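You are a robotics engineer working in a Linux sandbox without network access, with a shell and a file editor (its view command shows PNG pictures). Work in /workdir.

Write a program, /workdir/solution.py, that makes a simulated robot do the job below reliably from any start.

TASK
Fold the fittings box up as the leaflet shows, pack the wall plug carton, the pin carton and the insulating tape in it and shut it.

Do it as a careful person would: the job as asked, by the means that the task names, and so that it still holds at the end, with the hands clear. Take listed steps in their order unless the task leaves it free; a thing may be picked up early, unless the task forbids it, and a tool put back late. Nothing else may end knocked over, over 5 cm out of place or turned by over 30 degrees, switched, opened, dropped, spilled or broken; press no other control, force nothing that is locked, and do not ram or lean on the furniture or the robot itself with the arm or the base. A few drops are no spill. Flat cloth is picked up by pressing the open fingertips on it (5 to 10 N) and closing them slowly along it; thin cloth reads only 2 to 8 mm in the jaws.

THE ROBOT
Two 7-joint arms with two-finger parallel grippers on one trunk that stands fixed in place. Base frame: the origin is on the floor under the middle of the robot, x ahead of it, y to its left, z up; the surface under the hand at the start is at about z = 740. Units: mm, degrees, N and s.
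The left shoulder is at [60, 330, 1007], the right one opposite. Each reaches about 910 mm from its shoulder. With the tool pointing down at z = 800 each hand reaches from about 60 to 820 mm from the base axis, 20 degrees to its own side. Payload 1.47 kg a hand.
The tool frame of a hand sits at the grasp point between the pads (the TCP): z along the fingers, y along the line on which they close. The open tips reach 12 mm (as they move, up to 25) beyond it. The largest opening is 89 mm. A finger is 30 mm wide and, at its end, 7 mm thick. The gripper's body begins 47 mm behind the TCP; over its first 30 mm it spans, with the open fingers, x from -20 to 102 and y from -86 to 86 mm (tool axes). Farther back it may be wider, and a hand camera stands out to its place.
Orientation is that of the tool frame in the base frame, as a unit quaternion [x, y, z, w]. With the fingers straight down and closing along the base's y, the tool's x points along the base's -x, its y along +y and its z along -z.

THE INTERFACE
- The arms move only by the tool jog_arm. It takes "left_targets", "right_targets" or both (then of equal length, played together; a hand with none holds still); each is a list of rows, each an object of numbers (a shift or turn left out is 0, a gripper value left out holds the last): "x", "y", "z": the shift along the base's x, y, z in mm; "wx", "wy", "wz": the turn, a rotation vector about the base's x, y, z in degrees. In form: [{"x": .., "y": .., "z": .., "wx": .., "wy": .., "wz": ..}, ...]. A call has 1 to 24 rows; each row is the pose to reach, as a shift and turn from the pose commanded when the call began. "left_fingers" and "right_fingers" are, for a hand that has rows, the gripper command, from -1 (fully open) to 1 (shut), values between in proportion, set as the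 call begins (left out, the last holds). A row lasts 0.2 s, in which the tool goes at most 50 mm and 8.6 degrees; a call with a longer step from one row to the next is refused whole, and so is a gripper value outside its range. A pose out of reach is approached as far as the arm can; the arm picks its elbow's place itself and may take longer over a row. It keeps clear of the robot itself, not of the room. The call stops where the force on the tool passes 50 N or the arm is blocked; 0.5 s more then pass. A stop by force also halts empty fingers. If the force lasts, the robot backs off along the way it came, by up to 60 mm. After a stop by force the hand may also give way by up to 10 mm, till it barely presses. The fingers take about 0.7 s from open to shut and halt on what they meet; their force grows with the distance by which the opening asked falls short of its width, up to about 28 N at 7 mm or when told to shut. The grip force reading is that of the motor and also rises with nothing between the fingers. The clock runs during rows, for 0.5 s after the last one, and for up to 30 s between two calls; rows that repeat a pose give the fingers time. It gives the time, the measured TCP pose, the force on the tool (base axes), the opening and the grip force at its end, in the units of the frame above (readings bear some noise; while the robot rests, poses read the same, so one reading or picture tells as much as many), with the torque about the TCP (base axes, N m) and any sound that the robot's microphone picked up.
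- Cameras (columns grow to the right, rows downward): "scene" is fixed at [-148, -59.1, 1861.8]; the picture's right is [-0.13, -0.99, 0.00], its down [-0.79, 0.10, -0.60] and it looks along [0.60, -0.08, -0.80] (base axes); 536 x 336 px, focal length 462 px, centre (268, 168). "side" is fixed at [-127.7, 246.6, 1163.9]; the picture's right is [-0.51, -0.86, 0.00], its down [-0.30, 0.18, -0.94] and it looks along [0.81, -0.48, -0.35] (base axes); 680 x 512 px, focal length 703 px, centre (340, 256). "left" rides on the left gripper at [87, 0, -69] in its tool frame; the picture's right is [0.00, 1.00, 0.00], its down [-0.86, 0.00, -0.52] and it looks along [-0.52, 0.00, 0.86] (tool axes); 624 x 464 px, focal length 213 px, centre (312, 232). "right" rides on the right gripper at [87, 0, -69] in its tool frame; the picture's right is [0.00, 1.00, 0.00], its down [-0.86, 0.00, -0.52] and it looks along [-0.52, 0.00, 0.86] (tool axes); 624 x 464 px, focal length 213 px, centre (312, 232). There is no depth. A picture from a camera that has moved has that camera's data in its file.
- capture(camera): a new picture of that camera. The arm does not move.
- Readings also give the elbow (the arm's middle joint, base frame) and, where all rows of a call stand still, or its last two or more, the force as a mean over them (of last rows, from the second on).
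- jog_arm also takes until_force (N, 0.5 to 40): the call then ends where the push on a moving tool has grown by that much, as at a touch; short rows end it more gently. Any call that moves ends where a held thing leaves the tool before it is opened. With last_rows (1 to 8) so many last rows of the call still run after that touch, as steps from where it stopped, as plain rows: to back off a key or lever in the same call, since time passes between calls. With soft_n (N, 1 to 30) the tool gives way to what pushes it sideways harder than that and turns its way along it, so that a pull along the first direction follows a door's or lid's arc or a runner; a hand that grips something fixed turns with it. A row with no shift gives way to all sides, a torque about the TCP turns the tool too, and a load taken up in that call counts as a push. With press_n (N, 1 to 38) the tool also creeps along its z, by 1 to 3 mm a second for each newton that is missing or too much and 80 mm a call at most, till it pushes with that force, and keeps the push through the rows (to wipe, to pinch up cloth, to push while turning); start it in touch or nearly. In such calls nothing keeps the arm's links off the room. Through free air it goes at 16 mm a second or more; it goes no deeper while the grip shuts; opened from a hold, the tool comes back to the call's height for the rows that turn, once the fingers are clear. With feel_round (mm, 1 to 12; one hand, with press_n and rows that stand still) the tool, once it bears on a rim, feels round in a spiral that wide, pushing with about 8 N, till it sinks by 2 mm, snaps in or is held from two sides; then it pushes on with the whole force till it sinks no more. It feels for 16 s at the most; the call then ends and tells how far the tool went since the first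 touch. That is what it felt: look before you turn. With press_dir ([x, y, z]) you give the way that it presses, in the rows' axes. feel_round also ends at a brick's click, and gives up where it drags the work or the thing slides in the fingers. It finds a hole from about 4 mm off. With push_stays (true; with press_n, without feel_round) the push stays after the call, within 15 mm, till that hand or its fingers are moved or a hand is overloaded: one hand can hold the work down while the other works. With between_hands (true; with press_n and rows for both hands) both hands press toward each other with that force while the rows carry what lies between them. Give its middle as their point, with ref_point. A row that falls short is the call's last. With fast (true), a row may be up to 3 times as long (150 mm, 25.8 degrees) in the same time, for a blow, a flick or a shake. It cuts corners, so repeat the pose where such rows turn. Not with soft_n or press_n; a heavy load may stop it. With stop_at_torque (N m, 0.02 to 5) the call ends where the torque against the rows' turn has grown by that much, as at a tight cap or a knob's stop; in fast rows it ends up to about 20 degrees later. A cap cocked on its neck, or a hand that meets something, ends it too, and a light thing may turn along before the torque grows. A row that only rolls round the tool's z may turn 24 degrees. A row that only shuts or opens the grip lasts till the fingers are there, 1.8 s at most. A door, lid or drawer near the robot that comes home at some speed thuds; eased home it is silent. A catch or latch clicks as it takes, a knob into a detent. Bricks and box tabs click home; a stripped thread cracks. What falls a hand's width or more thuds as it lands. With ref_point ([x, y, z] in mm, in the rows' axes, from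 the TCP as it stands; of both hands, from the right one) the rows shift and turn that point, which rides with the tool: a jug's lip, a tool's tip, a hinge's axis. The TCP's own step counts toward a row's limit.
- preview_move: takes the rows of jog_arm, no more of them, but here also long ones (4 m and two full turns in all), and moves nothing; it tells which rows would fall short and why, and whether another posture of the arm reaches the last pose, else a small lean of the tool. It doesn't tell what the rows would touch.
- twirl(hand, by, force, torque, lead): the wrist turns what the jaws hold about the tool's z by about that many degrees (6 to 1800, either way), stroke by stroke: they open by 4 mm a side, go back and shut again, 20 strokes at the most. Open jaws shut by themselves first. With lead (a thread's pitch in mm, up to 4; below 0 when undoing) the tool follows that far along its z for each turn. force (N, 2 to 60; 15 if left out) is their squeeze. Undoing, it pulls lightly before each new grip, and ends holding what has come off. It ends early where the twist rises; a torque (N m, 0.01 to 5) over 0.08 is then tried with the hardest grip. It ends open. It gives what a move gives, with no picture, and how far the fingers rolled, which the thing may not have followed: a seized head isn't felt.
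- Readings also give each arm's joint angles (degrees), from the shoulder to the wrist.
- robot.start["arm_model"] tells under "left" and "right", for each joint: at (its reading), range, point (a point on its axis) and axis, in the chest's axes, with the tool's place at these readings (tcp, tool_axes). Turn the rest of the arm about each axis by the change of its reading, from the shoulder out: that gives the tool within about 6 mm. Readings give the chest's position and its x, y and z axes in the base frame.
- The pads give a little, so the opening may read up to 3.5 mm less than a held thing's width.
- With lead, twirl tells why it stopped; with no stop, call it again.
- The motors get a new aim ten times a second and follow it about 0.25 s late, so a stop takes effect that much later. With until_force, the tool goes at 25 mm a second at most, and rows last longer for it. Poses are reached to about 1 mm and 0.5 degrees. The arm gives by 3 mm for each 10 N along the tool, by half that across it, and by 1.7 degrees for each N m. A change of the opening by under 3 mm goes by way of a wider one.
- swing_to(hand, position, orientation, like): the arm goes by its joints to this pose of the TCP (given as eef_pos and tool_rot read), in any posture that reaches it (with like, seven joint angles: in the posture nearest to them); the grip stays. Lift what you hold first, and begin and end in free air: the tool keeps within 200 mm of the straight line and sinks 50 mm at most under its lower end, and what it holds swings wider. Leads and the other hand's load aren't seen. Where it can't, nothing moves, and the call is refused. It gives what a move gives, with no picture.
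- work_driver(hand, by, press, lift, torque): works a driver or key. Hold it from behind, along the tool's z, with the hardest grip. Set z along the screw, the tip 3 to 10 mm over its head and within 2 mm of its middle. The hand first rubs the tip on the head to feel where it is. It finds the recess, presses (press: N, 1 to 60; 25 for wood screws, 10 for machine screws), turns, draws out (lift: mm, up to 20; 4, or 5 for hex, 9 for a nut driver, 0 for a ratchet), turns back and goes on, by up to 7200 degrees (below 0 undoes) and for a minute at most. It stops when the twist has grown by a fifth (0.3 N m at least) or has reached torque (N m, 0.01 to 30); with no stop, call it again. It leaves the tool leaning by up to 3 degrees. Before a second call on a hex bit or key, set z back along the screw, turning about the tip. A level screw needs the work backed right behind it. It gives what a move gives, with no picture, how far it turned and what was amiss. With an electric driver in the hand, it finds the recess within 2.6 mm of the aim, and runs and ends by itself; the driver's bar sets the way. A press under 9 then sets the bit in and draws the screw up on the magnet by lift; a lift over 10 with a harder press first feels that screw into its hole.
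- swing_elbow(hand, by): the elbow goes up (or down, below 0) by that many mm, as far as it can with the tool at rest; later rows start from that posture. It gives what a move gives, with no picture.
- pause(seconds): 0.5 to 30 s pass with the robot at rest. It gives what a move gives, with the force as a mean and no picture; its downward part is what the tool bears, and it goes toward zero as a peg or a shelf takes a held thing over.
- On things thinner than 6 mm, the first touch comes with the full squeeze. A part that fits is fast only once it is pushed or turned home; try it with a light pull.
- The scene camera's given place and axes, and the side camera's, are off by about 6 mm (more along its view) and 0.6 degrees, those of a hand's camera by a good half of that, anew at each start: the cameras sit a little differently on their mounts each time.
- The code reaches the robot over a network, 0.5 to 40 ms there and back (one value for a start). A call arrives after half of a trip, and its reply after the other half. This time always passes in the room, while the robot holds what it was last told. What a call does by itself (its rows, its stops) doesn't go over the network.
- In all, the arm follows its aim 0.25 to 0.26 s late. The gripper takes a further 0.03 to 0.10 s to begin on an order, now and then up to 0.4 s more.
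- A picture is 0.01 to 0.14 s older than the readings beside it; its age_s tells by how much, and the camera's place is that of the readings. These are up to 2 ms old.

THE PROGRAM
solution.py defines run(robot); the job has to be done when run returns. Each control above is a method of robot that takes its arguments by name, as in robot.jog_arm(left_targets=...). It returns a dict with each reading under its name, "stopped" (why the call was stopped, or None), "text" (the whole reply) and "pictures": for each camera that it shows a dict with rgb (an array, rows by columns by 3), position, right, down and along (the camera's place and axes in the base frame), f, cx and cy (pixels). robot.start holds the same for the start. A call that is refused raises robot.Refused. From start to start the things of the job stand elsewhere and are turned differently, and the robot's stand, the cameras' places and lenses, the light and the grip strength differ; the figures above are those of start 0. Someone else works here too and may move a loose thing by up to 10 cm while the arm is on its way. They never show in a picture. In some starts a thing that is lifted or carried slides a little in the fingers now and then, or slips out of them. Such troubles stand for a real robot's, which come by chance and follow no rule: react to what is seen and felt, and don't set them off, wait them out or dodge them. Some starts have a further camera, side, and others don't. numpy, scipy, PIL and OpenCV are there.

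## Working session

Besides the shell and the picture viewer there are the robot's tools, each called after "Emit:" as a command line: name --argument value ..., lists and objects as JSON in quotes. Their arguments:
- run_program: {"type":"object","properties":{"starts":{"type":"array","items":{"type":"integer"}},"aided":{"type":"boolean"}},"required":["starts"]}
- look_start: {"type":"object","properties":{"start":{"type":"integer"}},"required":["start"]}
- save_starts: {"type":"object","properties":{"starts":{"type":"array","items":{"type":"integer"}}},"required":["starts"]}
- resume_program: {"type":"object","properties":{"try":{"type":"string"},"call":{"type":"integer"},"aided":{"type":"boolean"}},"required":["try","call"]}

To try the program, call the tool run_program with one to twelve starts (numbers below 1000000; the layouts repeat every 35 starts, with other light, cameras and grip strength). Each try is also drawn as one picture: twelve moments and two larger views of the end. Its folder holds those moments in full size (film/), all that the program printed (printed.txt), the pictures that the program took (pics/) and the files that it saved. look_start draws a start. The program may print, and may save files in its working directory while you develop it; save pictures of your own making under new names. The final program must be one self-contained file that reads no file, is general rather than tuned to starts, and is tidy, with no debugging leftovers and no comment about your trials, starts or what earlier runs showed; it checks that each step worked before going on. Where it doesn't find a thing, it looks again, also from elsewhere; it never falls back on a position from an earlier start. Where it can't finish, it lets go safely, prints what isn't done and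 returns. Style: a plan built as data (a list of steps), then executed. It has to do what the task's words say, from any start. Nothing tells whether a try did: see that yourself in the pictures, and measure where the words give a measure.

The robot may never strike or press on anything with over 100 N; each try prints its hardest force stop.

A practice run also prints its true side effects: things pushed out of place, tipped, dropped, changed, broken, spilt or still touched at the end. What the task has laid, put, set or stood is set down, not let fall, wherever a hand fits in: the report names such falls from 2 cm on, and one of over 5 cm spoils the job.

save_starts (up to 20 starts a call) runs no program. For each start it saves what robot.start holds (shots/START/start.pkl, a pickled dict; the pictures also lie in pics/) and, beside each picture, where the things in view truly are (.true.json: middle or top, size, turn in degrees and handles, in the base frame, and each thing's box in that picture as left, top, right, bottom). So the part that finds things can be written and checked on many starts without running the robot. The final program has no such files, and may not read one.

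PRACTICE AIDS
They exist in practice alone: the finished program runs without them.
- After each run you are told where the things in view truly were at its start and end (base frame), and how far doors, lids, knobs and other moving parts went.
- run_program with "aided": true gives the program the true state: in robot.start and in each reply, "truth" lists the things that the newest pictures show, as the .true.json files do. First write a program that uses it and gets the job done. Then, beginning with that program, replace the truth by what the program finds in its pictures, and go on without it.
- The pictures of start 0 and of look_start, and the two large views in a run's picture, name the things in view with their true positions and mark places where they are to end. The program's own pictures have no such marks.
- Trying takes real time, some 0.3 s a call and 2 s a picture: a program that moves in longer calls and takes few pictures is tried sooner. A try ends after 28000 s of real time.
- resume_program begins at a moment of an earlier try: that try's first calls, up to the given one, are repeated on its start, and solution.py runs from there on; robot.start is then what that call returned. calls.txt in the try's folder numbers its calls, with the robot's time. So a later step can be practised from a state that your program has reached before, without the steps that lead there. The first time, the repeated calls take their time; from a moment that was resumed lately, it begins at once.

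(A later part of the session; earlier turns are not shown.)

```bash
cd /workdir; sed -n 1,480p w/p4.py
```

```text
# ---------------------------------------------------------------- hand ways, in the box's axes, for its left side

FRONT_CREASE, BACK_CREASE = vec(0, -48.6, 1), vec(0, 48.3, 1)
LID_CREASE, TUCK_CREASE = vec(0, 52, 53), vec(0, 56, 147.3)
FLOOR_GRIP = tip((40, -33, 1), aim(Y, X))
FRONT_GRIP = tip((45, -75, 1), aim(rot(Z, 15) @ Y, X))
EARS_GRIP = tip((-77.5, 9, 16), lean(-90, 38, -90))
WALL_GRIP = tip((-78.5, 0, 22), lean(0, 0, -90))
LID_GRIP = tip((-25, 56, 125), rot(X, -3.5) @ lean(0, 0, 180))     # it leans back with the lid, so as not to jerk the box
PACKING_TILT = 10   # a packing hand leans away from the open lid by this much
REFETCH = 80        # the penalty for having to move a thing once more
UPRIGHT = [(-PACKING_TILT, 0)]
IN_TRAY = lean(-90, PACKING_TILT, -90)
GATE = np.array([(215, 45, 36), (150, -5, 45)])     # things are carried round the open lid's side through these points
OVERHANG = 17       # how far the floor's middle is from the table's edge when the blank is gripped
PITCH = 12          # a hand that takes flat card slopes by this much, which keeps its wrist above the robot's base


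def poke(u, v, z, tilt, yaw=0, width=0, finger=0):
    """The fingertips at a point, coming from the left with the camera to the front."""
    return tip((u, v, z), rot(Z, yaw) @ lean(180, tilt, -90), width, finger)


def raised(pose, height):
    return Pose((*pose.p[:2], max(height, pose.p[2])), pose.R)


def under_card(grip):
    """A sloping hand whose open fingers lie above and below flat card, without lifting it."""
    return about(grip(0, 0, TIP), X, -PITCH) * grip + -5 * Z


def front_way(start, end):
    """Raises the front wall while the box goes from one place to another (base axes)."""
    return [mix(start, end, t) * about(FRONT_CREASE, X, -PITCH - (90 - PITCH) * t) * FRONT_GRIP for t in np.linspace(0, 1, 9)]


def floor_way(blank):
    """Comes up to the overhanging blank, reaches in over its front wall and lifts its floor (base axes)."""
    reach = under_card(FLOOR_GRIP)
    return [blank * pose for pose in (reach + vec(0, -80, 100), reach + vec(0, -80, 7), reach, about(BACK_CREASE, X, -PITCH) * FLOOR_GRIP)]


def edge_ways(edge):
    """Folds the back wall against the table's edge (base axes): the way there, the last push, the way back."""
    def held(pitch, d, z):
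        return edge * Pose((0, d, z), rot(X, -pitch)) * Pose(-BACK_CREASE) * FLOOR_GRIP

    def sunk(pitch, angle, off=0):
        c, s = cos_sin(angle)
        return held(pitch, -43 * c - s - off, c - 43 * s)

    there = [held(PITCH, 55, 2), held(22, 30, 1), held(45, -10, 1), held(60, -40, 1)] + [sunk(60, a) for a in (20, 40, 60, 76)]
    back = [sunk(45, 82, 7), sunk(32, 82, 12), held(28, -25, 13)] + [held(PITCH, OVERHANG + 48, z) for z in (13, 1)]
    return there, [sunk(60, a) for a in (82, 86, 90, 94, 98)], back


def ear_ways(back):
    """Pushes an ear round, far past square: the way there and the way out."""
    sign = -1 if back else 1

    def behind(angle, off=0):
        c, s = cos_sin(angle)
        if back:
            radius, tilt, yaw, crease = 32, 57, np.interp(angle, (0, 70, 140), (0, 15, 18)), vec(-78.4, 52.5, 20)
        else:
            radius, tilt, yaw, crease = np.interp(angle, (20, 60, 120, 145), (30, 21, 21, 30)), 45, 0, vec(-78.4, -48.5, 13)
        touch = crease + radius * vec(-c, sign * s, 0) + (1 + off) * vec(-s, -sign * c, 0)
        return poke(*touch + rot(Z, yaw) @ vec(-4, sign * np.clip(angle - 90, -15, 15), 0), tilt, yaw)

    there = [behind(0, 10) + vec(-45, 0, 15), behind(0, 10)] + [behind(a) for a in (20, 40, 60, 75, 90, 105, 120, 135, 150, 172 if back else 165)]
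    return there, [behind(a, 3) for a in (145, 120, 105, 90)] + [behind(90) + vec(-70, 0, 15)]


def ears_pitched(angle):
    """Pitching the pinched ears toward each other draws the back wall upright."""
    return about(vec(-78, -7, 26), X, -angle) * EARS_GRIP + vec(0, 0, -4)


def under_flap(u, z, tilt, width=0):
    return poke(u, 0, z, tilt, 0, width, -1)


def outside_wall(u, z, tilt, width):
    return poke(u, 0, z, tilt, 0, width, 1)


def behind_wing(angle, off=0):
    c, s = cos_sin(angle)
    touch = vec(-72.5, 55, 108) + np.interp(angle, (120, 160), (28, 33)) * vec(-c, -s, 0) + (1 + off) * vec(-s, c, 0)
    R = rot(Z, np.interp(angle, (0, 60, 150), (-15, 0, 15))) @ lean(180, 60, 0)
    return tip(touch + vec(-5 * s, -7 * np.clip((angle - 90) / 20, -1, 1), 0), R)


def tuck_bent(angle):
    return about(TUCK_CREASE, X, angle) * tip((-12, 56, 165), lean(0, 40, 0))


def over_lid(radius, angle, pitch, finger):
    """One of two parted fingertips on an arc about the lid's crease."""
    c, s = cos_sin(angle)
    return tip(LID_CREASE + radius * vec(0, -s, c), lean(-90, pitch, 0), 36, finger)


def lid_way(ajar):
    """Straddles the edge of a lid that leans forward by so much, which curls the tuck in, and draws it down."""
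    arc = [over_lid(87, angle, np.interp(angle, (25, 80), (0, 25)), 1) for angle in np.linspace(ajar + 12, 86, 11)]
    return [arc[0] + rot(X, ajar) @ (50 * Z)] + arc


SIDE_VIEW = poke(-190, 20, 110, 50)
NUDGE = [poke(*point, 58, -20) for point in ((-150, 90, 30), (-74, 90, 24), (-66, 70, 26), (-66, 63, 26), (-66, 63, 26), (-66, 66, 26),
                                             (-66, 70, 26), (-66, 74, 26), (-74, 90, 24), (-160, 90, 30))]
EARS_WAY = [SIDE_VIEW] + [pose for back in (True, False) for way in ear_ways(back) for pose in way]
PINCH_WAY = [EARS_GRIP + 80 * Z, EARS_GRIP, ears_pitched(38)]
ROLL_WAY = [under_flap(-215, 110, 52), under_flap(-215, 12, 52), under_flap(-128, 66, 45), outside_wall(-84, 33, 45, 40), outside_wall(-83, 14, 0, 40)]
WING_IN = [behind_wing(0, 18) + vec(-70, 0, 30), behind_wing(0, 18)] + [behind_wing(a) for a in (10, 30, 50, 70, 90, 110, 130, 150, 164)]
WING_OUT = [behind_wing(a, 4) for a in (150, 125, 100, 85)] + [behind_wing(85) + vec(-70, -10, 40), behind_wing(85) + vec(-110, -10, 130)]
BACKSTOP = [poke(0, 66, 36, 64, -24) + shift for shift in (vec(-190, 10, 90), vec(-130, 30, 20), vec(0, 12, 0), 0)]
TAP = [BACKSTOP[-1] + v * Y for v in (25, 25, 25, -16, -16)]
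TUCK_WAY = [tuck_bent(a) for a in (0, 15, 30, 50, 70, 88, 105)]
PUSH_LID = [over_lid(*row, -1) for row in ((57, 73, 18), (59, 78, 10), (61, 83, 2), (62, 87, -4), (62, 91, -8))]


def for_side(way, side):
    return [sided(pose, side) for pose in way]


HANDY = ((535, 472, 430), (10, -95, 210), (-91, -74, -62))     # x, y and yaw that suit both arms at a table turned -90, -45 and 0
TURNED = flat(362, 205, -130, TOP), flat(388, 205, -112, TOP)  # at a table turned 0, for the left ears and for shutting
LEFT_EARS = [('left', EARS_WAY[::3]), ('left', NUDGE[:4])]
FOLDING = [(hand, for_side(ROLL_WAY, hand)) for hand in HANDS] + [
    ('right', for_side(EARS_WAY[::3], 'right')), ('left', PINCH_WAY), ('right', front_way(Pose(), Pose())[-1:])]
CLOSING = [('left', BACKSTOP), ('right', [sided(LID_GRIP, 'right')] + TUCK_WAY[::3]), ('left', [LID_GRIP + 90 * Z, LID_GRIP])] + [
    (hand, for_side(WING_IN[::3], hand)) for hand in HANDS] + [('right', lid_way(0)[::5] + PUSH_LID[-1:])] + [
    (hand, [Pose((0, 0, z), IN_TRAY) for z in (150, 30)]) for hand in HANDS]


def hand_balls(way, width=0):
    """Balls (middle and radius) round a hand in each pose of a way."""
    balls = np.vstack([Arm.fingers(width), Arm.HAND[:-1]])
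    return np.vstack([np.c_[pose(balls[:, :3]), balls[:, 3]] for pose in way])


def tray_solids(pose, height=193):
    return {'tray': (pose, vec(-80, -50, 0), vec(80, 50, 54)), 'lid': (pose, vec(-110, 48, 0), vec(110, 66, height))}


def card_balls(way, folds):
    """Points all over the card, all along its way."""
    points = np.vstack([part for rim, _ in Box(Pose(), folds).rims() for part in (rim[::2], (rim[::4] + rim.mean(0)) / 2)])
    return np.vstack([np.c_[pose(points), np.zeros(len(points))] for pose in along(way, 25, 5)])


def lowest(balls, table):
    return balls[balls[:, 2] - balls[:, 3] < table + 32]


LOW_WAYS = [for_side(way, hand) for way in (ROLL_WAY[:3], EARS_WAY) for hand in HANDS] + [NUDGE, PINCH_WAY]
HANDS_SWEEP = lowest(np.vstack([hand_balls(along(way)) for way in LOW_WAYS]), 0)


@dataclass
class Carry:
    """A way to move a thing: the hand, its pose on the thing, and the width that it grips."""
    name: str
    hand: str
    grasp: Pose
    width: float

    def way(self, route):
        return [place * self.grasp for place in route]

    def lengthways(self, place):
        """The level direction in which the fingers do not centre the thing."""
        return unit((place * self.grasp).R[:, 0] * (1, 1, 0))

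    def approach(self, place):
        """Two poses over a thing: one in free air, and one from which the camera sees it well."""
        hover = place * self.grasp * Pose((0, 0, -60)) + 50 * Z
        return [hover + 110 * Z, hover]

    def whole_way(self, route):
        return self.approach(route[0]) + self.way(route)

    def slot(self, tray):
        return Pose(tray(THINGS[self.name].slot), tray.R @ IN_TRAY @ self.grasp.R.T)

    def route_to(self, tray, start, side, turn, spot):
        """The thing's poses on its way round one side of the open lid. At a spot it is turned by about so much."""
        turn += wrapped(self.slot(tray).yaw - start.yaw - turn)
        route = [start + 32 * Z] + [Pose(tray(*spot, 32), rot(Z, turn * t) @ start.R) for t in (0, 0.33, 0.66, 1)]
        (wide, level, z), gate = GATE
        onward = [(side * max(side * spot[0], wide), spot[1], z), (side * wide, min(spot[1], level), z), gate * (side, 1, 1)]
        return route + [Pose(tray(point), route[-1].R) for point in onward]

    def route_into(self, tray, side):
        slot, (u, v, _) = self.slot(tray), THINGS[self.name].slot
        return [Pose(tray(*point, 70), slot.R) for point in (GATE[1, :2] * (side, 1), (u, -6), (u, v))] + [slot]


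# ---------------------------------------------------------------- the job

class Job:
    """What is known of the box, the table and the things, and the steps that work on them."""

    def __init__(self, robot):
        self.rig = Rig(robot)
        self.eyes = Eyes(self.rig)
        self.rig.solids['trunk'] = (Pose(), vec(-150, -430, 0), vec(155, 430, 740))
        self.box = self.table = None
        self.edge = self.earing = self.folding = self.closing = None       # the places of the work, in its order
        self.things = {}        # name: pose of each thing that lies on the table
        self.views = []         # the latest pictures of the box

    # ---- looking

    def on_box(self, way, side='left'):
        return self.box.pose * sided(way, side) if isinstance(way, Pose) else [self.on_box(pose, side) for pose in way]

    def draw_off(self, hand, *shifts):
        """Takes a hand away by some shifts, each from where it is now and in the box's axes."""
        self.rig.retreat(hand, *(self.rig.aimed[hand] + self.box.pose.R @ shift for shift in shifts))

    def nearer(self, point):
        return min(HANDS, key=lambda hand: np.linalg.norm(point - self.rig.arm[hand].shoulder))

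    def lookout(self, hand, point, bearing=0, distance=280, tilt=0):
        """A pose from which a hand's camera sees a point; far points are seen with a lean."""
        out = (point - self.rig.arm[hand].shoulder)[:2]
        R = lean(bearing_of(-out), max(tilt, np.interp(np.linalg.norm(out), (450, 900), (0, 45))), bearing_of(out) + bearing)
        return Pose(point - distance * R[:, 2], R)

    def look_from(self, hand, pose):
        self.rig.enter(hand, [pose])
        self.rig.grip(hand, 0)
        return self.eyes.view(hand)

    def views_from(self, hands, rise):
        """What some hands see; those that hold no card go so much higher for it."""
        places = {hand: self.rig.aimed[hand] for hand in hands if rise and not 1 < self.rig.width(hand) < 9}
        for hand, pose in places.items():
            self.rig.retreat(hand, pose + rise * Z)
        self.rig.wait(0.5)
        views = [self.eyes.view(hand) for hand in hands]
        if places:
            self.rig.both(places)
        return views

    def see(self, hands=HANDS, **spread):
        """Finds the box anew. Creases that are named may be that far from what is expected; returns all angles."""
        spread = {name.replace('_', ' '): value for name, value in spread.items()}
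        spread.setdefault('others', 4)
        for rise in (0, 40, 90):
            self.views = self.views_from(hands, rise)
            fits = [self.eyes.fit(self.views, self.box, spread)]
            if fits[0][1] < 0.6:
                fits.append(self.eyes.fit(self.views, self.eyes.search(self.views, self.box, 120, (-25, 0, 25)), spread))
            box, found = max(fits, key=lambda fit: fit[1])
            if found > 0.3:
                self.settle(box.pose)
                return box.folds
        raise Failed('the box is not to be seen')

    def settle(self, pose):
        """Notes where the box stands, for the arms to keep clear of it."""
        self.box.pose = pose
        if self.box.folds['back']:
            self.rig.card = tray_solids(pose, 54 if self.box.folds['lid'] > 45 else 193)

    def on_table(self, point, margin=0):
        t, d = self.table.inv()(point)[:2]
        return t > margin and margin < d < self.rig.solids['wall'][1][1] - margin and t < 780

    def overboard(self, points):
        """A penalty for carrying a thing through points from which it could fall off the table."""
        return np.maximum(0, 35 - self.table.inv()(points)[:, :2].min(1)).sum() / 2

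    def in_box(self, point):
        return box_distance(self.box.pose.inv()(point)[:2], vec(-70, -42), vec(70, 42)) == 0

    def look_for(self, name):
        """Looks for a thing where it was last seen, then over the box and all along the table."""
        spots = [self.things[name].p] if name in self.things else []
        for spot in spots + [self.box.pose.p] + [self.table(t, d, 0) for t, d in ((100, 280), (550, 230), (100, 80), (330, 250), (750, 200))]:
            hand = self.nearer(spot)
            self.rig.rest(OTHER[hand])
            pose = self.eyes.thing([self.look_from(hand, self.lookout(hand, spot, distance=300))], THINGS[name], TOP, self.on_table)
            if pose:
                self.things[name] = pose
                break
        self.rig.rest(hand)
        return pose

    def find(self, name):
        if not self.look_for(name):
            raise Failed(f'the {name} is not to be found')

    def note_room(self, views):
        self.table = self.eyes.table(views, self.box.pose)
        left, front = self.eyes.stand(views, self.table, self.box.pose) - 10
        self.rig.solids.update(table=(self.table, vec(0, 0, -TOP), vec(1500, 800, -20)),
                               leaflet=(self.table * Pose((left, front, 0), rot(X, -27)), vec(0, 0, 0), vec(1100, 100, 300)),
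                               others=(self.table, vec(695, 220, 0), vec(1500, 600, 110)),
                               wall=(self.table, vec(-1500, front + 195, -TOP), vec(2500, front + 300, 2000)))

    def survey(self):
        """Finds the blank, the table and the things, and from several views how the cameras sit."""
        views = [self.eyes.view(hand, self.rig.robot.start['pictures'][hand]) for hand in HANDS]
        self.box = self.eyes.blank(views)
        if self.box:
            self.note_room(views)
        self.rig.rest('left')
        for attempt in range(3):
            for hand in ('right', 'left'):
                spot = self.box.pose(0, 40, 0) if self.box else vec(550, -250 * SIDE[hand], TOP)
                views += [self.look_from(hand, self.lookout(hand, spot, *how)) for how in ((-65, 310), (65, 240))]
                self.rig.rest(hand)
            self.box = self.eyes.blank(views[-2:]) or self.eyes.blank(views[-4:])
            if self.box:
                self.box, found = self.eyes.fit(views[-4:] if attempt else views, self.box, {'others': 0.3}, calibrate=True)
                if min(self.eyes.fit([view], self.box, {'others': 0.3}, fixed=True)[1] for view in views[-4:]) > 0.5:
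                    break
        else:
            raise Failed('the blank is not to be found')
        self.box = Box(self.box.pose)
        self.note_room(views)
        for name, thing in THINGS.items():
            pose = self.eyes.thing(views, thing, TOP, self.on_table)
            if pose:
                self.things[name] = pose
            else:
                self.find(name)
        self.rig.rest(*HANDS)

    # ---- choosing places

    def easiest(self, places, ways):
        """Of the best few (penalty, place) options, the place at which the arms get through some (hand, way) pairs best."""
        return cheapest(best_few(places, 60), lambda place, _: (self.rig.ease(hand, [place * pose for pose in way]) for hand, way in ways))[1]

    def choose_places(self):
        """Where to fold the back wall, the left ears and the side walls, and where to pack and shut the box.
        At a table beside the robot, the box is turned for the left hand to pass the leaflet."""
        front, sideways = self.table.inv()(self.rig.solids['leaflet'][0].p)[1], self.table.yaw > -30

        def round_about(wanted):
            for x, y, yaw in itertools.product(range(-45, 46, 15), range(-90, 91, 15), range(-8, 9, 4)):
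                place = shifted(wanted, x, y, yaw)
                t, d = self.table.inv()(place([(u, v, 0) for u in (-80, 80) for v in (-50, 55)]))[:, :2].T
                if t.min() > (0 if sideways else 20) and d.min() > (-40 if sideways else -15) and d.max() < front - 130:
                    yield (x ** 2 + (y / 2) ** 2 + (5 * yaw) ** 2) / 35 + max(0, -d.min() - 35 * sideways), place

        def hindrance(place):
            rooms = [room_between(HANDS_SWEEP[::3], THINGS[name].solid(place.inv() * spot)) for name, spot in self.things.items()]
            return 10 * np.sum(np.array(rooms) < 14) + max(0, self.table.inv()(place(-250, 145, 0))[1] - front + 90) / 4

        handy = flat(*(np.interp(self.table.yaw, (-90, -45, 0), values) for values in HANDY), TOP)
        options = [(cost + hindrance(place), place) for cost, place in round_about(handy)]
        self.earing = self.folding = self.closing = self.easiest(options, FOLDING if sideways else FOLDING + LEFT_EARS)
        if sideways:
            self.earing = self.easiest(round_about(TURNED[0]), LEFT_EARS)
            self.closing = TURNED[1]
        gates = GATE * (-1, 1, 1) if sideways else np.vstack([GATE, GATE * (-1, 1, 1)])
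        self.closing = self.easiest([(cost + self.overboard(place(gates)) + 3 * self.overboard([place(FRONT_CREASE)]), place)
                                     for cost, place in round_about(self.closing)], CLOSING)
        edges = [self.table * flat(t, 0, 0) for t in range(220, 461, 20)]
        self.edge = min(edges, key=lambda edge: gap(edge, self.box.pose)[0] / 8
                        + self.rig.ease('right', self.edge_way(edge * flat(0, OVERHANG, 0), edge)))

    def edge_way(self, blank, edge):
        """All that the right hand does from coming up to the blank until it holds the front wall upright."""
        there, _, back = edge_ways(edge)
        return floor_way(blank) + there[1::2] + back[1:] + front_way(blank, self.earing)[::2]

    # ---- moving things

    def room_for(self, balls, name, tray=None):
        """The least gap between some balls and what stands on the table, one thing aside."""
        solids = [solid for key, solid in (self.rig.solids | (tray_solids(tray) if tray else self.rig.card)).items() if key != 'table']
        solids += [THINGS[key].solid(place) for key, place in self.things.items() if key != name]
        return min(room_between(balls, solid) for solid in solids)

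    def grasps(self, name, place, leans, tray=None):
        """Some (penalty, carry) options for taking a thing with a hand that is tilted and turned as given."""
        thing = THINGS[name]
        bearings = range(0, 360, 45) if thing.round else (0, 180) if tray else (0, 90, 180, 270)
        for hand, bearing, (tilt, skew) in itertools.product(HANDS, bearings, leans):
            width = thing.size[1] if bearing % 180 == 0 else thing.size[0]
            grasp = flat(0, 0, bearing + skew) * tip((-tilt / 7, 0, 6 + 10 * abs(cos_sin(tilt)[1])), lean(180, tilt, 0), width)
            stretch = self.rig.arm[hand].stretch(place * grasp)
            if stretch < 680 and abs(skew) * width < 1400:      # a long side gripped much askew squirts out
                squeeze = max(0, 6 - self.room_for(hand_balls([place * grasp], min(width + 24, WIDE)), name, tray))
                cost = max(tilt, 0) / 4 + skew ** 2 / 10 + (width - thing.size[1]) / 3 + max(0, stretch - 600) / 2 + 12 * squeeze
                yield cost, Carry(name, hand, grasp, width)

    def packing(self, name, start, tray, limit):
        """The penalty and the best choice for taking a thing from above and bringing it into the tray."""
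        u, v = tray.inv()(start.p)[:2]
        options = []
        for (cost, carry), side in itertools.product(self.grasps(name, start, UPRIGHT, tray), (-1, 1)):
            first, last = carry.way([start, carry.slot(tray)])
            outward = [bearing_of(pose.p - self.rig.arm[carry.hand].shoulder) for pose in (first, last)]
            least = wrapped(last.yaw - first.yaw)
            for turn in (least - 360, least, least + 360):
                roll = wrapped(first.yaw - outward[0]) + turn + outward[0] - outward[1]
                if abs(turn) < 260 and abs(roll) < 215:
                    options += [(cost + abs(turn) / 15 + 10 * (side != SIDE[carry.hand]) + k, (carry, side, turn, spot))
                                for k, spot in enumerate(((u, v), (255 * side, v), (255 * side, 60)))]

        def further(choice, _):
            carry, side = choice[:2]
            route = carry.route_to(tray, start, *choice[1:])
            steps = along(route, 40, 20)
            yield self.overboard([place.p for place in steps])
            yield 6 * max(0, 10 - self.room_for(hand_balls(carry.way(steps), carry.width), name, tray))
            yield self.rig.ease(carry.hand, carry.whole_way([start] + route + carry.route_into(tray, side)))

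        return cheapest(options, further, limit)

    def free_spots(self, carry, busy):
        """Some (penalty, route) options for setting a thing down where it is clear of some balls, the nearest first."""
        name, thing, start, arm = carry.name, THINGS[carry.name], self.things[carry.name], self.rig.arm[carry.hand]
        spots = self.table(grid(np.arange(45, 646, 20), np.arange(45, 566, 20), [0]).reshape(-1, 3))
        spots = spots[cKDTree(busy[:, :2]).query(spots[:, :2])[0] > thing.size[1] / 2 + 12]
        for spot, turn in itertools.product(sorted(spots, key=lambda spot: np.linalg.norm(spot - start.p)), (0, -50, 50, -100, 100)):
            swung = bearing_of(spot - arm.shoulder) - bearing_of(start.p - arm.shoulder)
            end = flat(*spot[:2], start.yaw + swung + turn, TOP)
            if not 330 < arm.stretch(end * carry.grasp) < 635:
                continue
            corners = np.c_[end(thing.corners), np.full(len(thing.corners), 5)]
            room = self.room_for(np.vstack([hand_balls(carry.way([end]), carry.width + 24), corners]), name)
            if room > 8 and room_between(busy, thing.solid(end)) > 13:
                route = [mix(start, end, t) + 35 * Z for t in (0.2, 0.4, 0.6, 0.8, 1)] + [end]
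                if self.room_for(hand_balls(carry.way(route), carry.width), name) > 8:
                    brink = max(0, 70 - self.table.inv()(spot)[:2].min())
                    yield np.linalg.norm(spot - start.p) / 25 + abs(turn) / 15 + max(0, 30 - room) / 2 + brink / 3, route

    def parking(self, name, busy, dislike, limit):
        """The best carry and route that move a thing clear of some balls, to where it is easy to pack from."""
        start, options = self.things[name], []
        for tilt in (0, 25, 42, 55, 66):
            grasps = best_few(self.grasps(name, start, [(tilt, skew) for skew in (0, -15, 15, -30, 30)]), 6)
            for cost, carry in best_few([(cost + self.rig.ease(carry.hand, carry.whole_way([start])) / 2, carry) for cost, carry in grasps], 2):
                for extra, route in itertools.islice(self.free_spots(carry, busy), 120 if cost < limit else 0):
                    awkward = min([REFETCH] + [grasp[0] for grasp in self.grasps(name, route[-1], UPRIGHT, self.closing)])
                    options.append((cost + extra + awkward + dislike(route[-1]), (carry, route, awkward)))

        def further(choice, margin):
            carry, route, awkward = choice
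            yield self.rig.ease(carry.hand, carry.whole_way([start] + route[-2:]))
            yield self.packing(name, route[-1], self.closing, min(margin + awkward, REFETCH))[0] - awkward

        choice = cheapest(best_few(options, 60), further, limit)[1]
        return choice and choice[:2]

    def has(self, carry):
        """Whether a hand holds its thing. If not, it draws back and the thing is looked for."""
        rig, hand = self.rig, carry.hand
        if abs(rig.width(hand) - carry.width) < 6:
            return True
        self.things[carry.name] = flat(*rig.at(hand).p[:2], 0, TOP)
        rig.let_go(hand, min(rig.width(hand) + 8, WIDE))
        rig.retreat(hand, raised(rig.aimed[hand], TOP + 240))
        self.find(carry.name)
        return False

    def take(self, carry, route):
        """Grips a thing by its middle after a last look at it, in a posture that suits its route. Says whether that worked."""
        rig, hand, thing, known = self.rig, carry.hand, THINGS[carry.name], self.things[carry.name]
        wide = min(carry.width + 24, WIDE)
        rig.rest(OTHER[hand])
        rig.enter(hand, carry.whole_way([known] + route))
        for again in (True, False):
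            above, hover = carry.approach(known)
            rig.go(hand, hover, wide)
            seen = self.eyes.thing(self.views_from([hand], 0), thing, TOP, self.on_table) or known
            turn = 0 if thing.round else wrapped(2 * (seen.yaw - known.yaw)) / 2
```

```bash
cd /workdir; sed -n 480,964p w/p4.py
```

```text
            turn = 0 if thing.round else wrapped(2 * (seen.yaw - known.yaw)) / 2
            self.things[carry.name] = seen = flat(*seen.p[:2], known.yaw + turn, TOP)
            if gap(seen, known)[0] > 25 or abs(turn) > 25:
                rig.retreat(hand, above)
                return False
            rig.go(hand, seen * carry.grasp + 35 * Z)
            if not rig.move({hand: seen * carry.grasp}, step=8, until_force=8):
                rig.grip(hand, 0)
            if not self.has(carry):
                return False
            shift = self.eyes.view(hand).shift_of(thing, seen, carry.lengthways(seen))
            if abs(shift) < 8 or not again:
                return True
            known = seen + shift * carry.lengthways(seen)
            rig.let_go(hand, wide)
            rig.go(hand, rig.aimed[hand] + 35 * Z)

    def bring(self, carry, route):
        """Carries a thing through some poses of its own. Says whether it is still held."""
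        way = carry.way(route)
        stopped = self.rig.move({carry.hand: [raised(self.rig.aimed[carry.hand], way[0].p[2])] + way}, step=30)
        if not self.has(carry):
            return False
        if stopped:
            raise Failed(stopped)
        return True

    def set_down(self, carry, place, play):
        """Lowers a thing till it touches, and lets go if that is at its place. Says whether it was."""
        rig, hand, goal = self.rig, carry.hand, place * carry.grasp
        above = rig.aimed[hand]
        rig.move({hand: goal + -8 * Z}, step=8, until_force=3)
        there = rig.at(hand).p[2] < goal.p[2] + 13
        if there:
            rig.let_go(hand, min(rig.width(hand) + play, WIDE))
            self.things[carry.name] = place
        rig.go(hand, raised(above, goal.p[2] + 50), step=25)
        return there

    def park(self, carry, route):
        """Moves a thing along a route on the table; if its end is taken, it goes back and all things are looked for anew."""
        if not self.take(carry, route):
            return
        home = self.things[carry.name]
        for way in (route, route[-2::-1] + [home + 35 * Z, home]):
            if not self.bring(carry, way[:-1]):
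                return
            if self.set_down(carry, way[-1], 20):
                break
        else:
            raise Failed(f'the {carry.name} cannot be set down')
        self.rig.retreat(carry.hand, carry.approach(way[-1])[0])
        if way is not route:
            for name in list(self.things):
                self.find(name)

    def make_room(self, for_folding):
        """Puts aside what lies on the blank or in its way to the edge; later, what is in the way of the folding."""
        goal = self.edge * flat(0, OVERHANG, 0)
        busy = card_balls([self.box.pose, goal], {})
        later = np.vstack([lowest(card_balls([goal, self.earing, self.folding, self.closing], {'back': 70}), TOP)]
                          + [np.c_[place(HANDS_SWEEP[:, :3]), HANDS_SWEEP[:, 3]] for place in {self.earing, self.folding}])
        if for_folding:
            busy = np.vstack([busy, later])
        for _ in range(9):
            names = [name for name, place in self.things.items() if room_between(busy, THINGS[name].solid(place)) < 10]
            if not names:
                return
            for name in sorted(names, key=lambda name: -self.table.inv()(self.things[name].p)[1]):
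                choice = self.parking(name, busy, lambda place: 40 * (room_between(later, THINGS[name].solid(place)) < 12), 450)
                if choice:
                    self.park(*choice)
                    break
            else:
                raise Failed(f'there is no room to put the {name} aside')
        raise Failed('things stay in the way')

    # ---- folding the tray

    def overhangs(self):
        """Whether the blank lies so that a finger can go under its floor, clear of the table's edge."""
        off = self.edge.inv() * self.box.pose
        return abs(off.p[0]) < 35 and abs(off.yaw) < 10 and -33 < off([(25, -33, 0), (55, -33, 0)])[:, 1].max() < -8

    def slide_to_edge(self):
        """Presses on the blank and slides it till its front hangs over the table's edge. The card lags behind the fingers."""
        rig, goal = self.rig, self.edge * flat(0, OVERHANG - 5, 0)
        hand = self.nearer(self.box.pose.p)
        within_reach = rig.arm[hand].within_reach

        def way(grip):
            return [within_reach(pose) for pose in (self.on_box(grip) + 230 * Z, self.on_box(grip), goal * grip)]

        rig.rest(OTHER[hand])
        grips = [tip((0, 70, 0), lean(0, 0, bearing), WIDE) for bearing in (-90, 0, 90, 180)]
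        grip = min(grips, key=lambda grip: rig.ease(hand, way(grip)))
        rig.enter(hand, way(grip))
        rig.grip(hand, WIDE)
        self.see([hand], others=0.5)
        for gain in (1.1, 1.25, 1.25, 1.25, 1.5, 1.5, 1.5, 1.5, 1.5):
            if self.overhangs():
                return
            start = self.box.pose
            end = mix(start, goal, gain + 4 / max(*gap(start, goal), 4))
            press = start.inv() * within_reach(start * grip)
            rig.go(hand, start * press + 14 * Z)
            if not rig.move({hand: [start * press + -3 * Z] * 2}, step=7):
                rig.move({hand: end * press + -3 * Z}, step=25)
            rig.retreat(hand, rig.aimed[hand] + 33 * Z, within_reach(goal * grip + 230 * Z))
            self.see([hand], others=0.5)
        raise Failed('the blank does not slide')

    def holds_card(self, hand, thickness=2):
        return 0.45 * thickness < self.rig.width(hand) < thickness + 3.5

    def pinch(self, hand, thickness=2):
        for _ in range(2):
            self.rig.grip(hand, 0)
            if self.holds_card(hand, thickness):
                return
        raise Failed(f'the {hand} hand missed the card')

    def pinch_floor(self):
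        way = floor_way(self.box.pose)
        self.rig.go('right', way[2], step=15)
        self.rig.go('right', way[2] + 4 * Z, 12)
        self.rig.go('right', way[3], step=15)
        self.pinch('right')

    def grip_floor(self):
        """The right hand pinches the floor and the front wall together, while the left one watches."""
        rig = self.rig
        for _ in range(3):
            rig.rest('right')
            rig.enter('left', [self.lookout('left', self.box.pose(-80, 40, 0), distance=350, tilt=30)])
            rig.grip('left', 0)
            rig.enter('right', self.edge_way(self.box.pose, self.edge))
            rig.grip('right', 26)
            self.see(['left'], others=0.5)
            if self.overhangs():
                rig.go('right', floor_way(self.box.pose)[1])
                self.pinch_floor()
                return
            self.slide_to_edge()
        raise Failed('the blank does not stay at the edge')

    def fold_back_wall(self):
        """Bends the back wall far past upright against the table's edge, so that it stays up."""
        rig, place = self.rig, self.edge * flat(0, OVERHANG, 0)
        there, push, back = edge_ways(self.edge)
        for again in (True, False):
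            try:
                rig.go('right', there, step=25)
                for pose in push:
                    rig.go('right', pose, step=8)
                    if np.linalg.norm(rig.force('right')) > 10:
                        break
                rig.wait(5)
            finally:
                rig.move({'right': push[0]}, step=10)
                rig.go('right', back, step=15)
            rig.grip('right', 12)
            rig.go('right', place * under_card(FLOOR_GRIP) + 4 * Z, step=15)
            rig.go('right', [place * under_card(grip) for grip in (FLOOR_GRIP, FRONT_GRIP)], 26, step=15)
            self.box = self.eyes.fullest(self.eyes.view('left'), Box(place), [{'back': angle} for angle in range(4, 101, 8)])[1]
            if self.see(['left'], back=10)['back'] > 64:
                return
            if again:
                self.pinch_floor()
        raise Failed('the back wall does not stay up')

    def raise_front_wall(self):
        """The right hand takes the front wall alone, turns it upright and keeps hold of it."""
        way = front_way(self.box.pose, self.earing)
        self.rig.go('right', way[0], step=15)
        self.pinch('right')
        self.rig.enter('left', self.ears_way(self.earing, 'left', 130))
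        self.rig.go('right', way[1:])
        self.box.folds.update(front=88, back=71)
        self.settle(self.earing)
        if not self.holds_card('right'):
            raise Failed('the front wall slipped out')

    @staticmethod
    def ears_way(place, hand, height=0):
        way = [SIDE_VIEW + vec(-height / 2, 0, height)] + EARS_WAY[::3] + (NUDGE[:4] if hand == 'left' else [])
        return [place * pose for pose in for_side(way, hand)]

    def fold_ears(self, hand):
        """Folds both ears of a side in. On the left the back wall is then nudged forward."""
        rig, ears = self.rig, {f'{hand} back ear': ear_ways(True), f'{hand} front ear': ear_ways(False)}
        if hand == 'right':
            rig.enter(hand, self.ears_way(self.box.pose, hand, 40))
        rig.go(hand, self.on_box(SIDE_VIEW, hand), 0)
        self.see(back=8)
        for _ in range(3):
            for name, (there, out) in ears.items():
                rig.go(hand, self.on_box(there, hand), step=20)
                rig.wait(4)
                rig.go(hand, self.on_box(out, hand), step=20)
                self.box.folds[name] = 94
            if hand == 'left':
                rig.go(hand, self.on_box(NUDGE), step=25)
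                self.box.folds['back'] = 77
            rig.go(hand, self.on_box(SIDE_VIEW, hand))
            self.see(back=8)
            ears = {name: way for name, way in ears.items() if not self.eyes.folded(self.views[HANDS.index(hand):][:1], self.box, name)}
            if not ears:
                return
        raise Failed(f'the {hand} ears do not stay in')

    def hold_ears(self):
        """The left hand pinches the tips of both left ears, which holds the front and the back wall upright."""
        rig = self.rig
        if gap(self.earing, self.folding)[1] > 1:
            self.shift_box(self.folding)
            self.leave('left')
            self.see(back=8)
        rig.enter('left', self.on_box(PINCH_WAY), [self.on_box(way, 'right') for way in (EARS_WAY[::3], ROLL_WAY + [WALL_GRIP + 45 * Z])])
        rig.go('left', self.on_box(EARS_GRIP + 50 * Z), 24)
        rig.go('left', self.on_box(EARS_GRIP), step=20)
        self.pinch('left')
        rig.go('left', self.on_box([ears_pitched(angle) for angle in (0, 10, 20, 30, 38)]), turn=4)
        rig.let_go('right', 25)
        self.draw_off('right', (0, 0, 60))
        rig.go('left', rig.aimed['left'] + 3 * Z)
        self.draw_off('right', (60, -50, 70), (220, -80, 90))
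        self.box.folds.update({'back': 88, 'left back ear': 90, 'left front ear': 90})
        if not self.holds_card('left'):
            raise Failed('the ears slipped out')

    def roll_wall(self, hand):
        """Lifts a side flap, rolls it over the ears and presses the ridge till its tabs click home."""
        rig, holder = self.rig, OTHER[hand]

        def go(*way, width=None, **options):
            rig.go(hand, self.on_box(way, hand), width, **options)

        rig.enter(hand, self.on_box(ROLL_WAY + [WALL_GRIP] * (hand == 'right'), hand))
        rig.grip(hand, 0)
        self.see()
        held, clicks = rig.aimed[holder], rig.clicks
        tilt = about(vec(-81 * SIDE[hand], 0, 0), Y, -9 * SIDE[hand])
        rig.both({holder: self.box.pose * tilt * self.box.pose.inv() * held, hand: self.on_box(under_flap(-215, 12, 52), hand)}, turn=4)
        go(under_flap(-176, 12, 52), step=20)
        rig.both({holder: held, hand: self.on_box(under_flap(-168, 28, 52), hand)}, turn=4)
        go(under_flap(-150, 50, 50), under_flap(-128, 66, 45), step=15)
        for across in (-78, -80, -76):
            go(under_flap(-122, 66, 45, 40), width=40)
            go(under_flap(-90, 66, 45, 40), step=15)
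            go(outside_wall(-84.5, 33, 45, 40), step=15)
            go(outside_wall(-83, 30, 30, 40), outside_wall(-83, 28, 15, 40), outside_wall(-83, 28, 0, 40), step=10, turn=5)
            go(outside_wall(-83, 28, 0, 25), width=25)
            go(outside_wall(-83, 28, 0, 25), outside_wall(-83, 14, 0, 25), step=8)      # this stroke draws the ridge flat
            go(outside_wall(-82.5, 12, 0, 20), width=20)
            rig.grip(hand, 20)
            go(outside_wall(-82, 12, 0, 7), width=0)
            rig.grip(hand, 0)
            rig.grip(hand, 20)
            go(outside_wall(-88, 70, 0, 20))
            go(outside_wall(across, 62, 0, 0), width=0)
            go(outside_wall(across, 46, 0, 0), step=5)
            go(outside_wall(across, 66, 0, 0))
            if rig.clicks > clicks:
                self.box.folds.update({f'{hand} {name}': 90 for name in ('outer', 'ridge', 'inner')})
                return
            go(outside_wall(-85, 100, 10, 0), under_flap(-170, 110, 45), under_flap(-170, 66, 45))
        raise Failed(f'the {hand} wall does not lock')

    def grip_wall(self):
        self.rig.go('right', self.on_box(WALL_GRIP + 45 * Z, 'right'), 24)
        self.rig.go('right', self.on_box(WALL_GRIP, 'right'), step=20)
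        self.pinch('right', 6.5)

    def hold_wall(self):
        """The right hand takes the box over by its finished wall."""
        self.grip_wall()
        self.rig.let_go('left', 24)
        self.draw_off('left', (0, 0, 110), (-80, -30, 140))
        self.box.folds.update(front=86, back=86)

    def leave(self, hand):
        """Takes a hand up and off to its own side of the box."""
        local = self.box.pose.inv() * self.rig.aimed[hand]
        height = max(local.p[2], 110)
        self.rig.retreat(hand, *self.on_box([raised(local, height), Pose((230 * SIDE[hand], min(local.p[1], -10), max(height, 190)), local.R)]))

    def shift_box(self, place):
        """The left hand makes way, and the right one slides the box that it holds to a place."""
        self.leave('left')
        self.rig.go('right', [pose * self.box.pose.inv() * self.rig.aimed['right'] for pose in along([self.box.pose, place])], step=20)
        self.settle(place)

    def release_wall(self):
        self.rig.let_go('right', 18)
        self.leave('right')
        self.see()

    def set_tray(self):
        """Slides the tray, held by its right wall, to where it is packed and shut. A wide turn needs a new grip."""
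        if gap(self.box.pose, self.closing)[1] > 20:
            self.leave('left')
            self.release_wall()
            self.rig.enter('right', self.on_box([WALL_GRIP + 130 * Z, WALL_GRIP], 'right') + [self.closing * sided(WALL_GRIP, 'right')])
            self.grip_wall()
        self.shift_box(self.closing)
        self.release_wall()

    # ---- packing and shutting

    def put_in(self, carry, side):
        """Looks where the tray stands, sets a held thing down in it and checks that it lies there."""
        hand = carry.hand
        for _ in range(3):
            self.see([hand])
            place = self.rig.aimed[hand] * carry.grasp.inv()
            shift = np.clip(self.views[0].shift_of(THINGS[carry.name], place, carry.lengthways(place)), -15, 15)
            if abs(shift) > 5:
                carry.grasp += -shift * carry.lengthways(Pose())
            route = carry.route_into(self.box.pose, side)
            if not self.bring(carry, route[:-1]):
                return
            if self.set_down(carry, route[-1], 8):
                self.rig.go(hand, self.on_box(Pose((0, -15, 190), lean(0, 0, -90))), 60)
                self.see([hand])
                self.leave(hand)
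                if not self.eyes.thing(self.views, THINGS[carry.name], route[-1].p[2], self.in_box):
                    self.look_for(carry.name)
                return
            if not self.bring(carry, route[1::-1]):
                return
        raise Failed(f'the {carry.name} does not go into the tray')

    def pack(self, name):
        """Sets a thing down in the tray, after fetching it nearer if it cannot well be taken from above."""
        for _ in range(8):
            start, tray = self.things[name], self.box.pose
            if self.in_box(start.p):
                del self.things[name]
                return
            self.rig.rest(*HANDS)
            cost, choice = self.packing(name, start, tray, 300)
            nearer = self.parking(name, vec(*start.p, 0)[None], lambda place: 0, cost - 20) if cost > REFETCH else None
            if nearer:
                self.park(*nearer)
            elif choice:
                carry, side = choice[:2]
                route = carry.route_to(tray, start, *choice[1:]) + carry.route_into(tray, side)
                if self.take(carry, route) and self.bring(carry, carry.route_to(tray, self.things[name], *choice[1:])):
                    self.put_in(carry, side)
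            else:
                raise Failed(f'the {name} is out of reach')
        raise Failed(f'the {name} could not be packed')

    def fold_wing(self, hand):
        """One hand pinches the upright lid while the other pushes a wing round, far past square."""
        rig, holder, name = self.rig, OTHER[hand], f'{hand} wing'
        rig.enter(holder, self.on_box([LID_GRIP + 110 * Z, LID_GRIP], holder) + (self.on_box(TUCK_WAY[::3]) if holder == 'right' else []))
        rig.grip(holder, 60)
        rig.enter(hand, self.on_box(WING_OUT[-1:] + WING_IN[::2], hand))
        rig.grip(hand, 0)
        folds = self.see(lid=10)
        grip = about(LID_CREASE, X, min(folds['back'] + folds['lid'] - 87, 0)) * LID_GRIP     # the lid may lean farther back
        rig.go(holder, self.on_box(grip * Pose((0, 0, -90)), holder))
        rig.go(holder, self.on_box(grip, holder), step=25)
        self.pinch(holder)
        rig.go(holder, self.on_box(LID_GRIP, holder), step=3)
        for _ in range(3):
            rig.go(hand, self.on_box(WING_IN, hand), step=20)
            rig.wait(4)
            rig.go(hand, self.on_box(WING_OUT, hand), step=20)
            self.box.folds[name] = 96
            self.see()
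            if self.eyes.folded(self.views, self.box, name):
                break
        else:
            raise Failed(f'the {name} does not stay in')
        if holder == 'left':
            rig.let_go(holder, 30)
            self.draw_off(holder, (0, 0, 100), (-200, -30, 100))
            self.draw_off(hand, (0, 0, 40))

    def fold_tuck(self):
        """The left fingers go behind the box as a stop; the right ones bend the tuck over."""
        rig = self.rig
        rig.enter('left', self.on_box(BACKSTOP), [self.on_box(lid_way(0)[::5] + PUSH_LID[-1:])])
        rig.go('left', self.on_box(BACKSTOP[:-1]), 0)
        rig.go('left', self.on_box(BACKSTOP[-1]), step=10)
        rig.let_go('right', 16)
        rig.go('right', self.on_box(TUCK_WAY[0]))
        self.pinch('right')
        rig.go('right', self.on_box(TUCK_WAY[1:]))
        rig.wait(4)
        rig.go('right', self.on_box([tuck_bent(85), tuck_bent(62)]))
        rig.let_go('right', 20)
        off = rig.aimed['right'] * Pose((0, 0, -55))
        rig.retreat('right', off, off + self.box.pose.R @ vec(0, -25, 60))
        self.box.folds['tuck'] = 61

    def shut_lid(self):
        """One fingertip draws the lid down with the tuck curled in; the other pushes it home.
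        If the tuck lands on something, a tap on the box's back slides that from under it."""
        rig, way = self.rig, lid_way(0)
        above = way[0] + 40 * Z
        rig.enter('right', self.on_box([above] + way[::5] + PUSH_LID[-1:]))
        rig.grip('right', 36)
        for _ in range(4):
            rig.go('right', self.on_box([raised(way[0], 190), way[0]]))
            rig.go('right', self.on_box(way[1:]), step=10)
            rig.go('right', self.on_box(PUSH_LID), step=10, turn=4)
            rig.wait(4)
            blocked = rig.force('right')[2] > 10
            rig.go('right', rig.aimed['right'] + 80 * Z, step=15)
            rig.go('right', self.on_box(above))
            if blocked and self.on_table(self.box.pose(0, -45, 0)):
                rig.go('left', self.on_box(TAP), step=50)
            self.box.folds.update(back=91, lid=90, tuck=85)
            self.see(['right'])
            ajar, box = self.eyes.fullest(self.views[0], self.box, [{'lid': angle, 'tuck': 62} for angle in range(0, 71, 5)])
            if ajar > 1.15 * self.views[0].support(self.box.pose, self.box.rims()):
                self.box = box
                way = lid_way(self.see(['right'], lid=8, tuck=12)['lid'])
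            elif blocked:
                way = [PUSH_LID[0] + height * Z for height in (50, 20)]
            else:
                return
        raise Failed('the lid does not stay shut')

    def clear_hands(self):
        self.rig.go('left', self.on_box(BACKSTOP[-2::-1]), step=25)
        self.rig.rest(*HANDS)

    def give_up(self):
        """Sets down what the hands hold, opens them a little and draws them back."""
        rig = self.rig
        for hand in HANDS:
            rig.aimed[hand] = rig.at(hand)
            holding = rig.last[hand + '_gripper_force'] > 5
            if holding and rig.width(hand) > 25:
                rig.move({hand: Pose((*rig.aimed[hand].p[:2], TOP + 25), rig.aimed[hand].R)}, step=8, until_force=3)
            if holding:
                rig.let_go(hand, min(rig.width(hand) + 16, WIDE))
            if rig.aimed[hand].p[2] < TOP + 230:
                back = rig.aimed[hand] * Pose((0, 0, -90))
                rig.move({hand: [back, raised(back, TOP + 250)]}, step=20)


PLAN = [
    ('find the box and the things', Job.survey),
    ('choose where to work', Job.choose_places),
    ("clear the blank's way", Job.make_room, False),
    ('slide the blank to the edge', Job.slide_to_edge),
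    ('make room for folding', Job.make_room, True),
    ('grip the blank', Job.grip_floor),
    ('fold the back wall up', Job.fold_back_wall),
    ('fold the front wall up', Job.raise_front_wall),
    ('fold the left ears in', Job.fold_ears, 'left'),
    ('hold the walls by the left ears', Job.hold_ears),
    ('fold the right ears in', Job.fold_ears, 'right'),
    ('roll the right wall', Job.roll_wall, 'right'),
    ('hold the right wall', Job.hold_wall),
    ('roll the left wall', Job.roll_wall, 'left'),
    ('set the tray down', Job.set_tray),
    ('pack the wall plug carton', Job.pack, 'wall plug carton'),
    ('pack the pin carton', Job.pack, 'pin carton'),
    ('pack the insulating tape', Job.pack, 'insulating tape'),
    ('fold the right wing in', Job.fold_wing, 'right'),
    ('fold the left wing in', Job.fold_wing, 'left'),
    ('fold the tuck', Job.fold_tuck),
    ('shut the lid', Job.shut_lid),
    ('take the hands away', Job.clear_hands),
]


def run(robot):
    job = Job(robot)
    for done, (title, step, *arguments) in enumerate(PLAN):
        try:
            step(job, *arguments)
        except (Failed, robot.Refused) as trouble:
            print(f'Could not {title}: {trouble}.')
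            print('Not done:', '; '.join(entry[0] for entry in PLAN[done:]))
            job.give_up()
            return
    print('The box is folded, packed and shut.')
```

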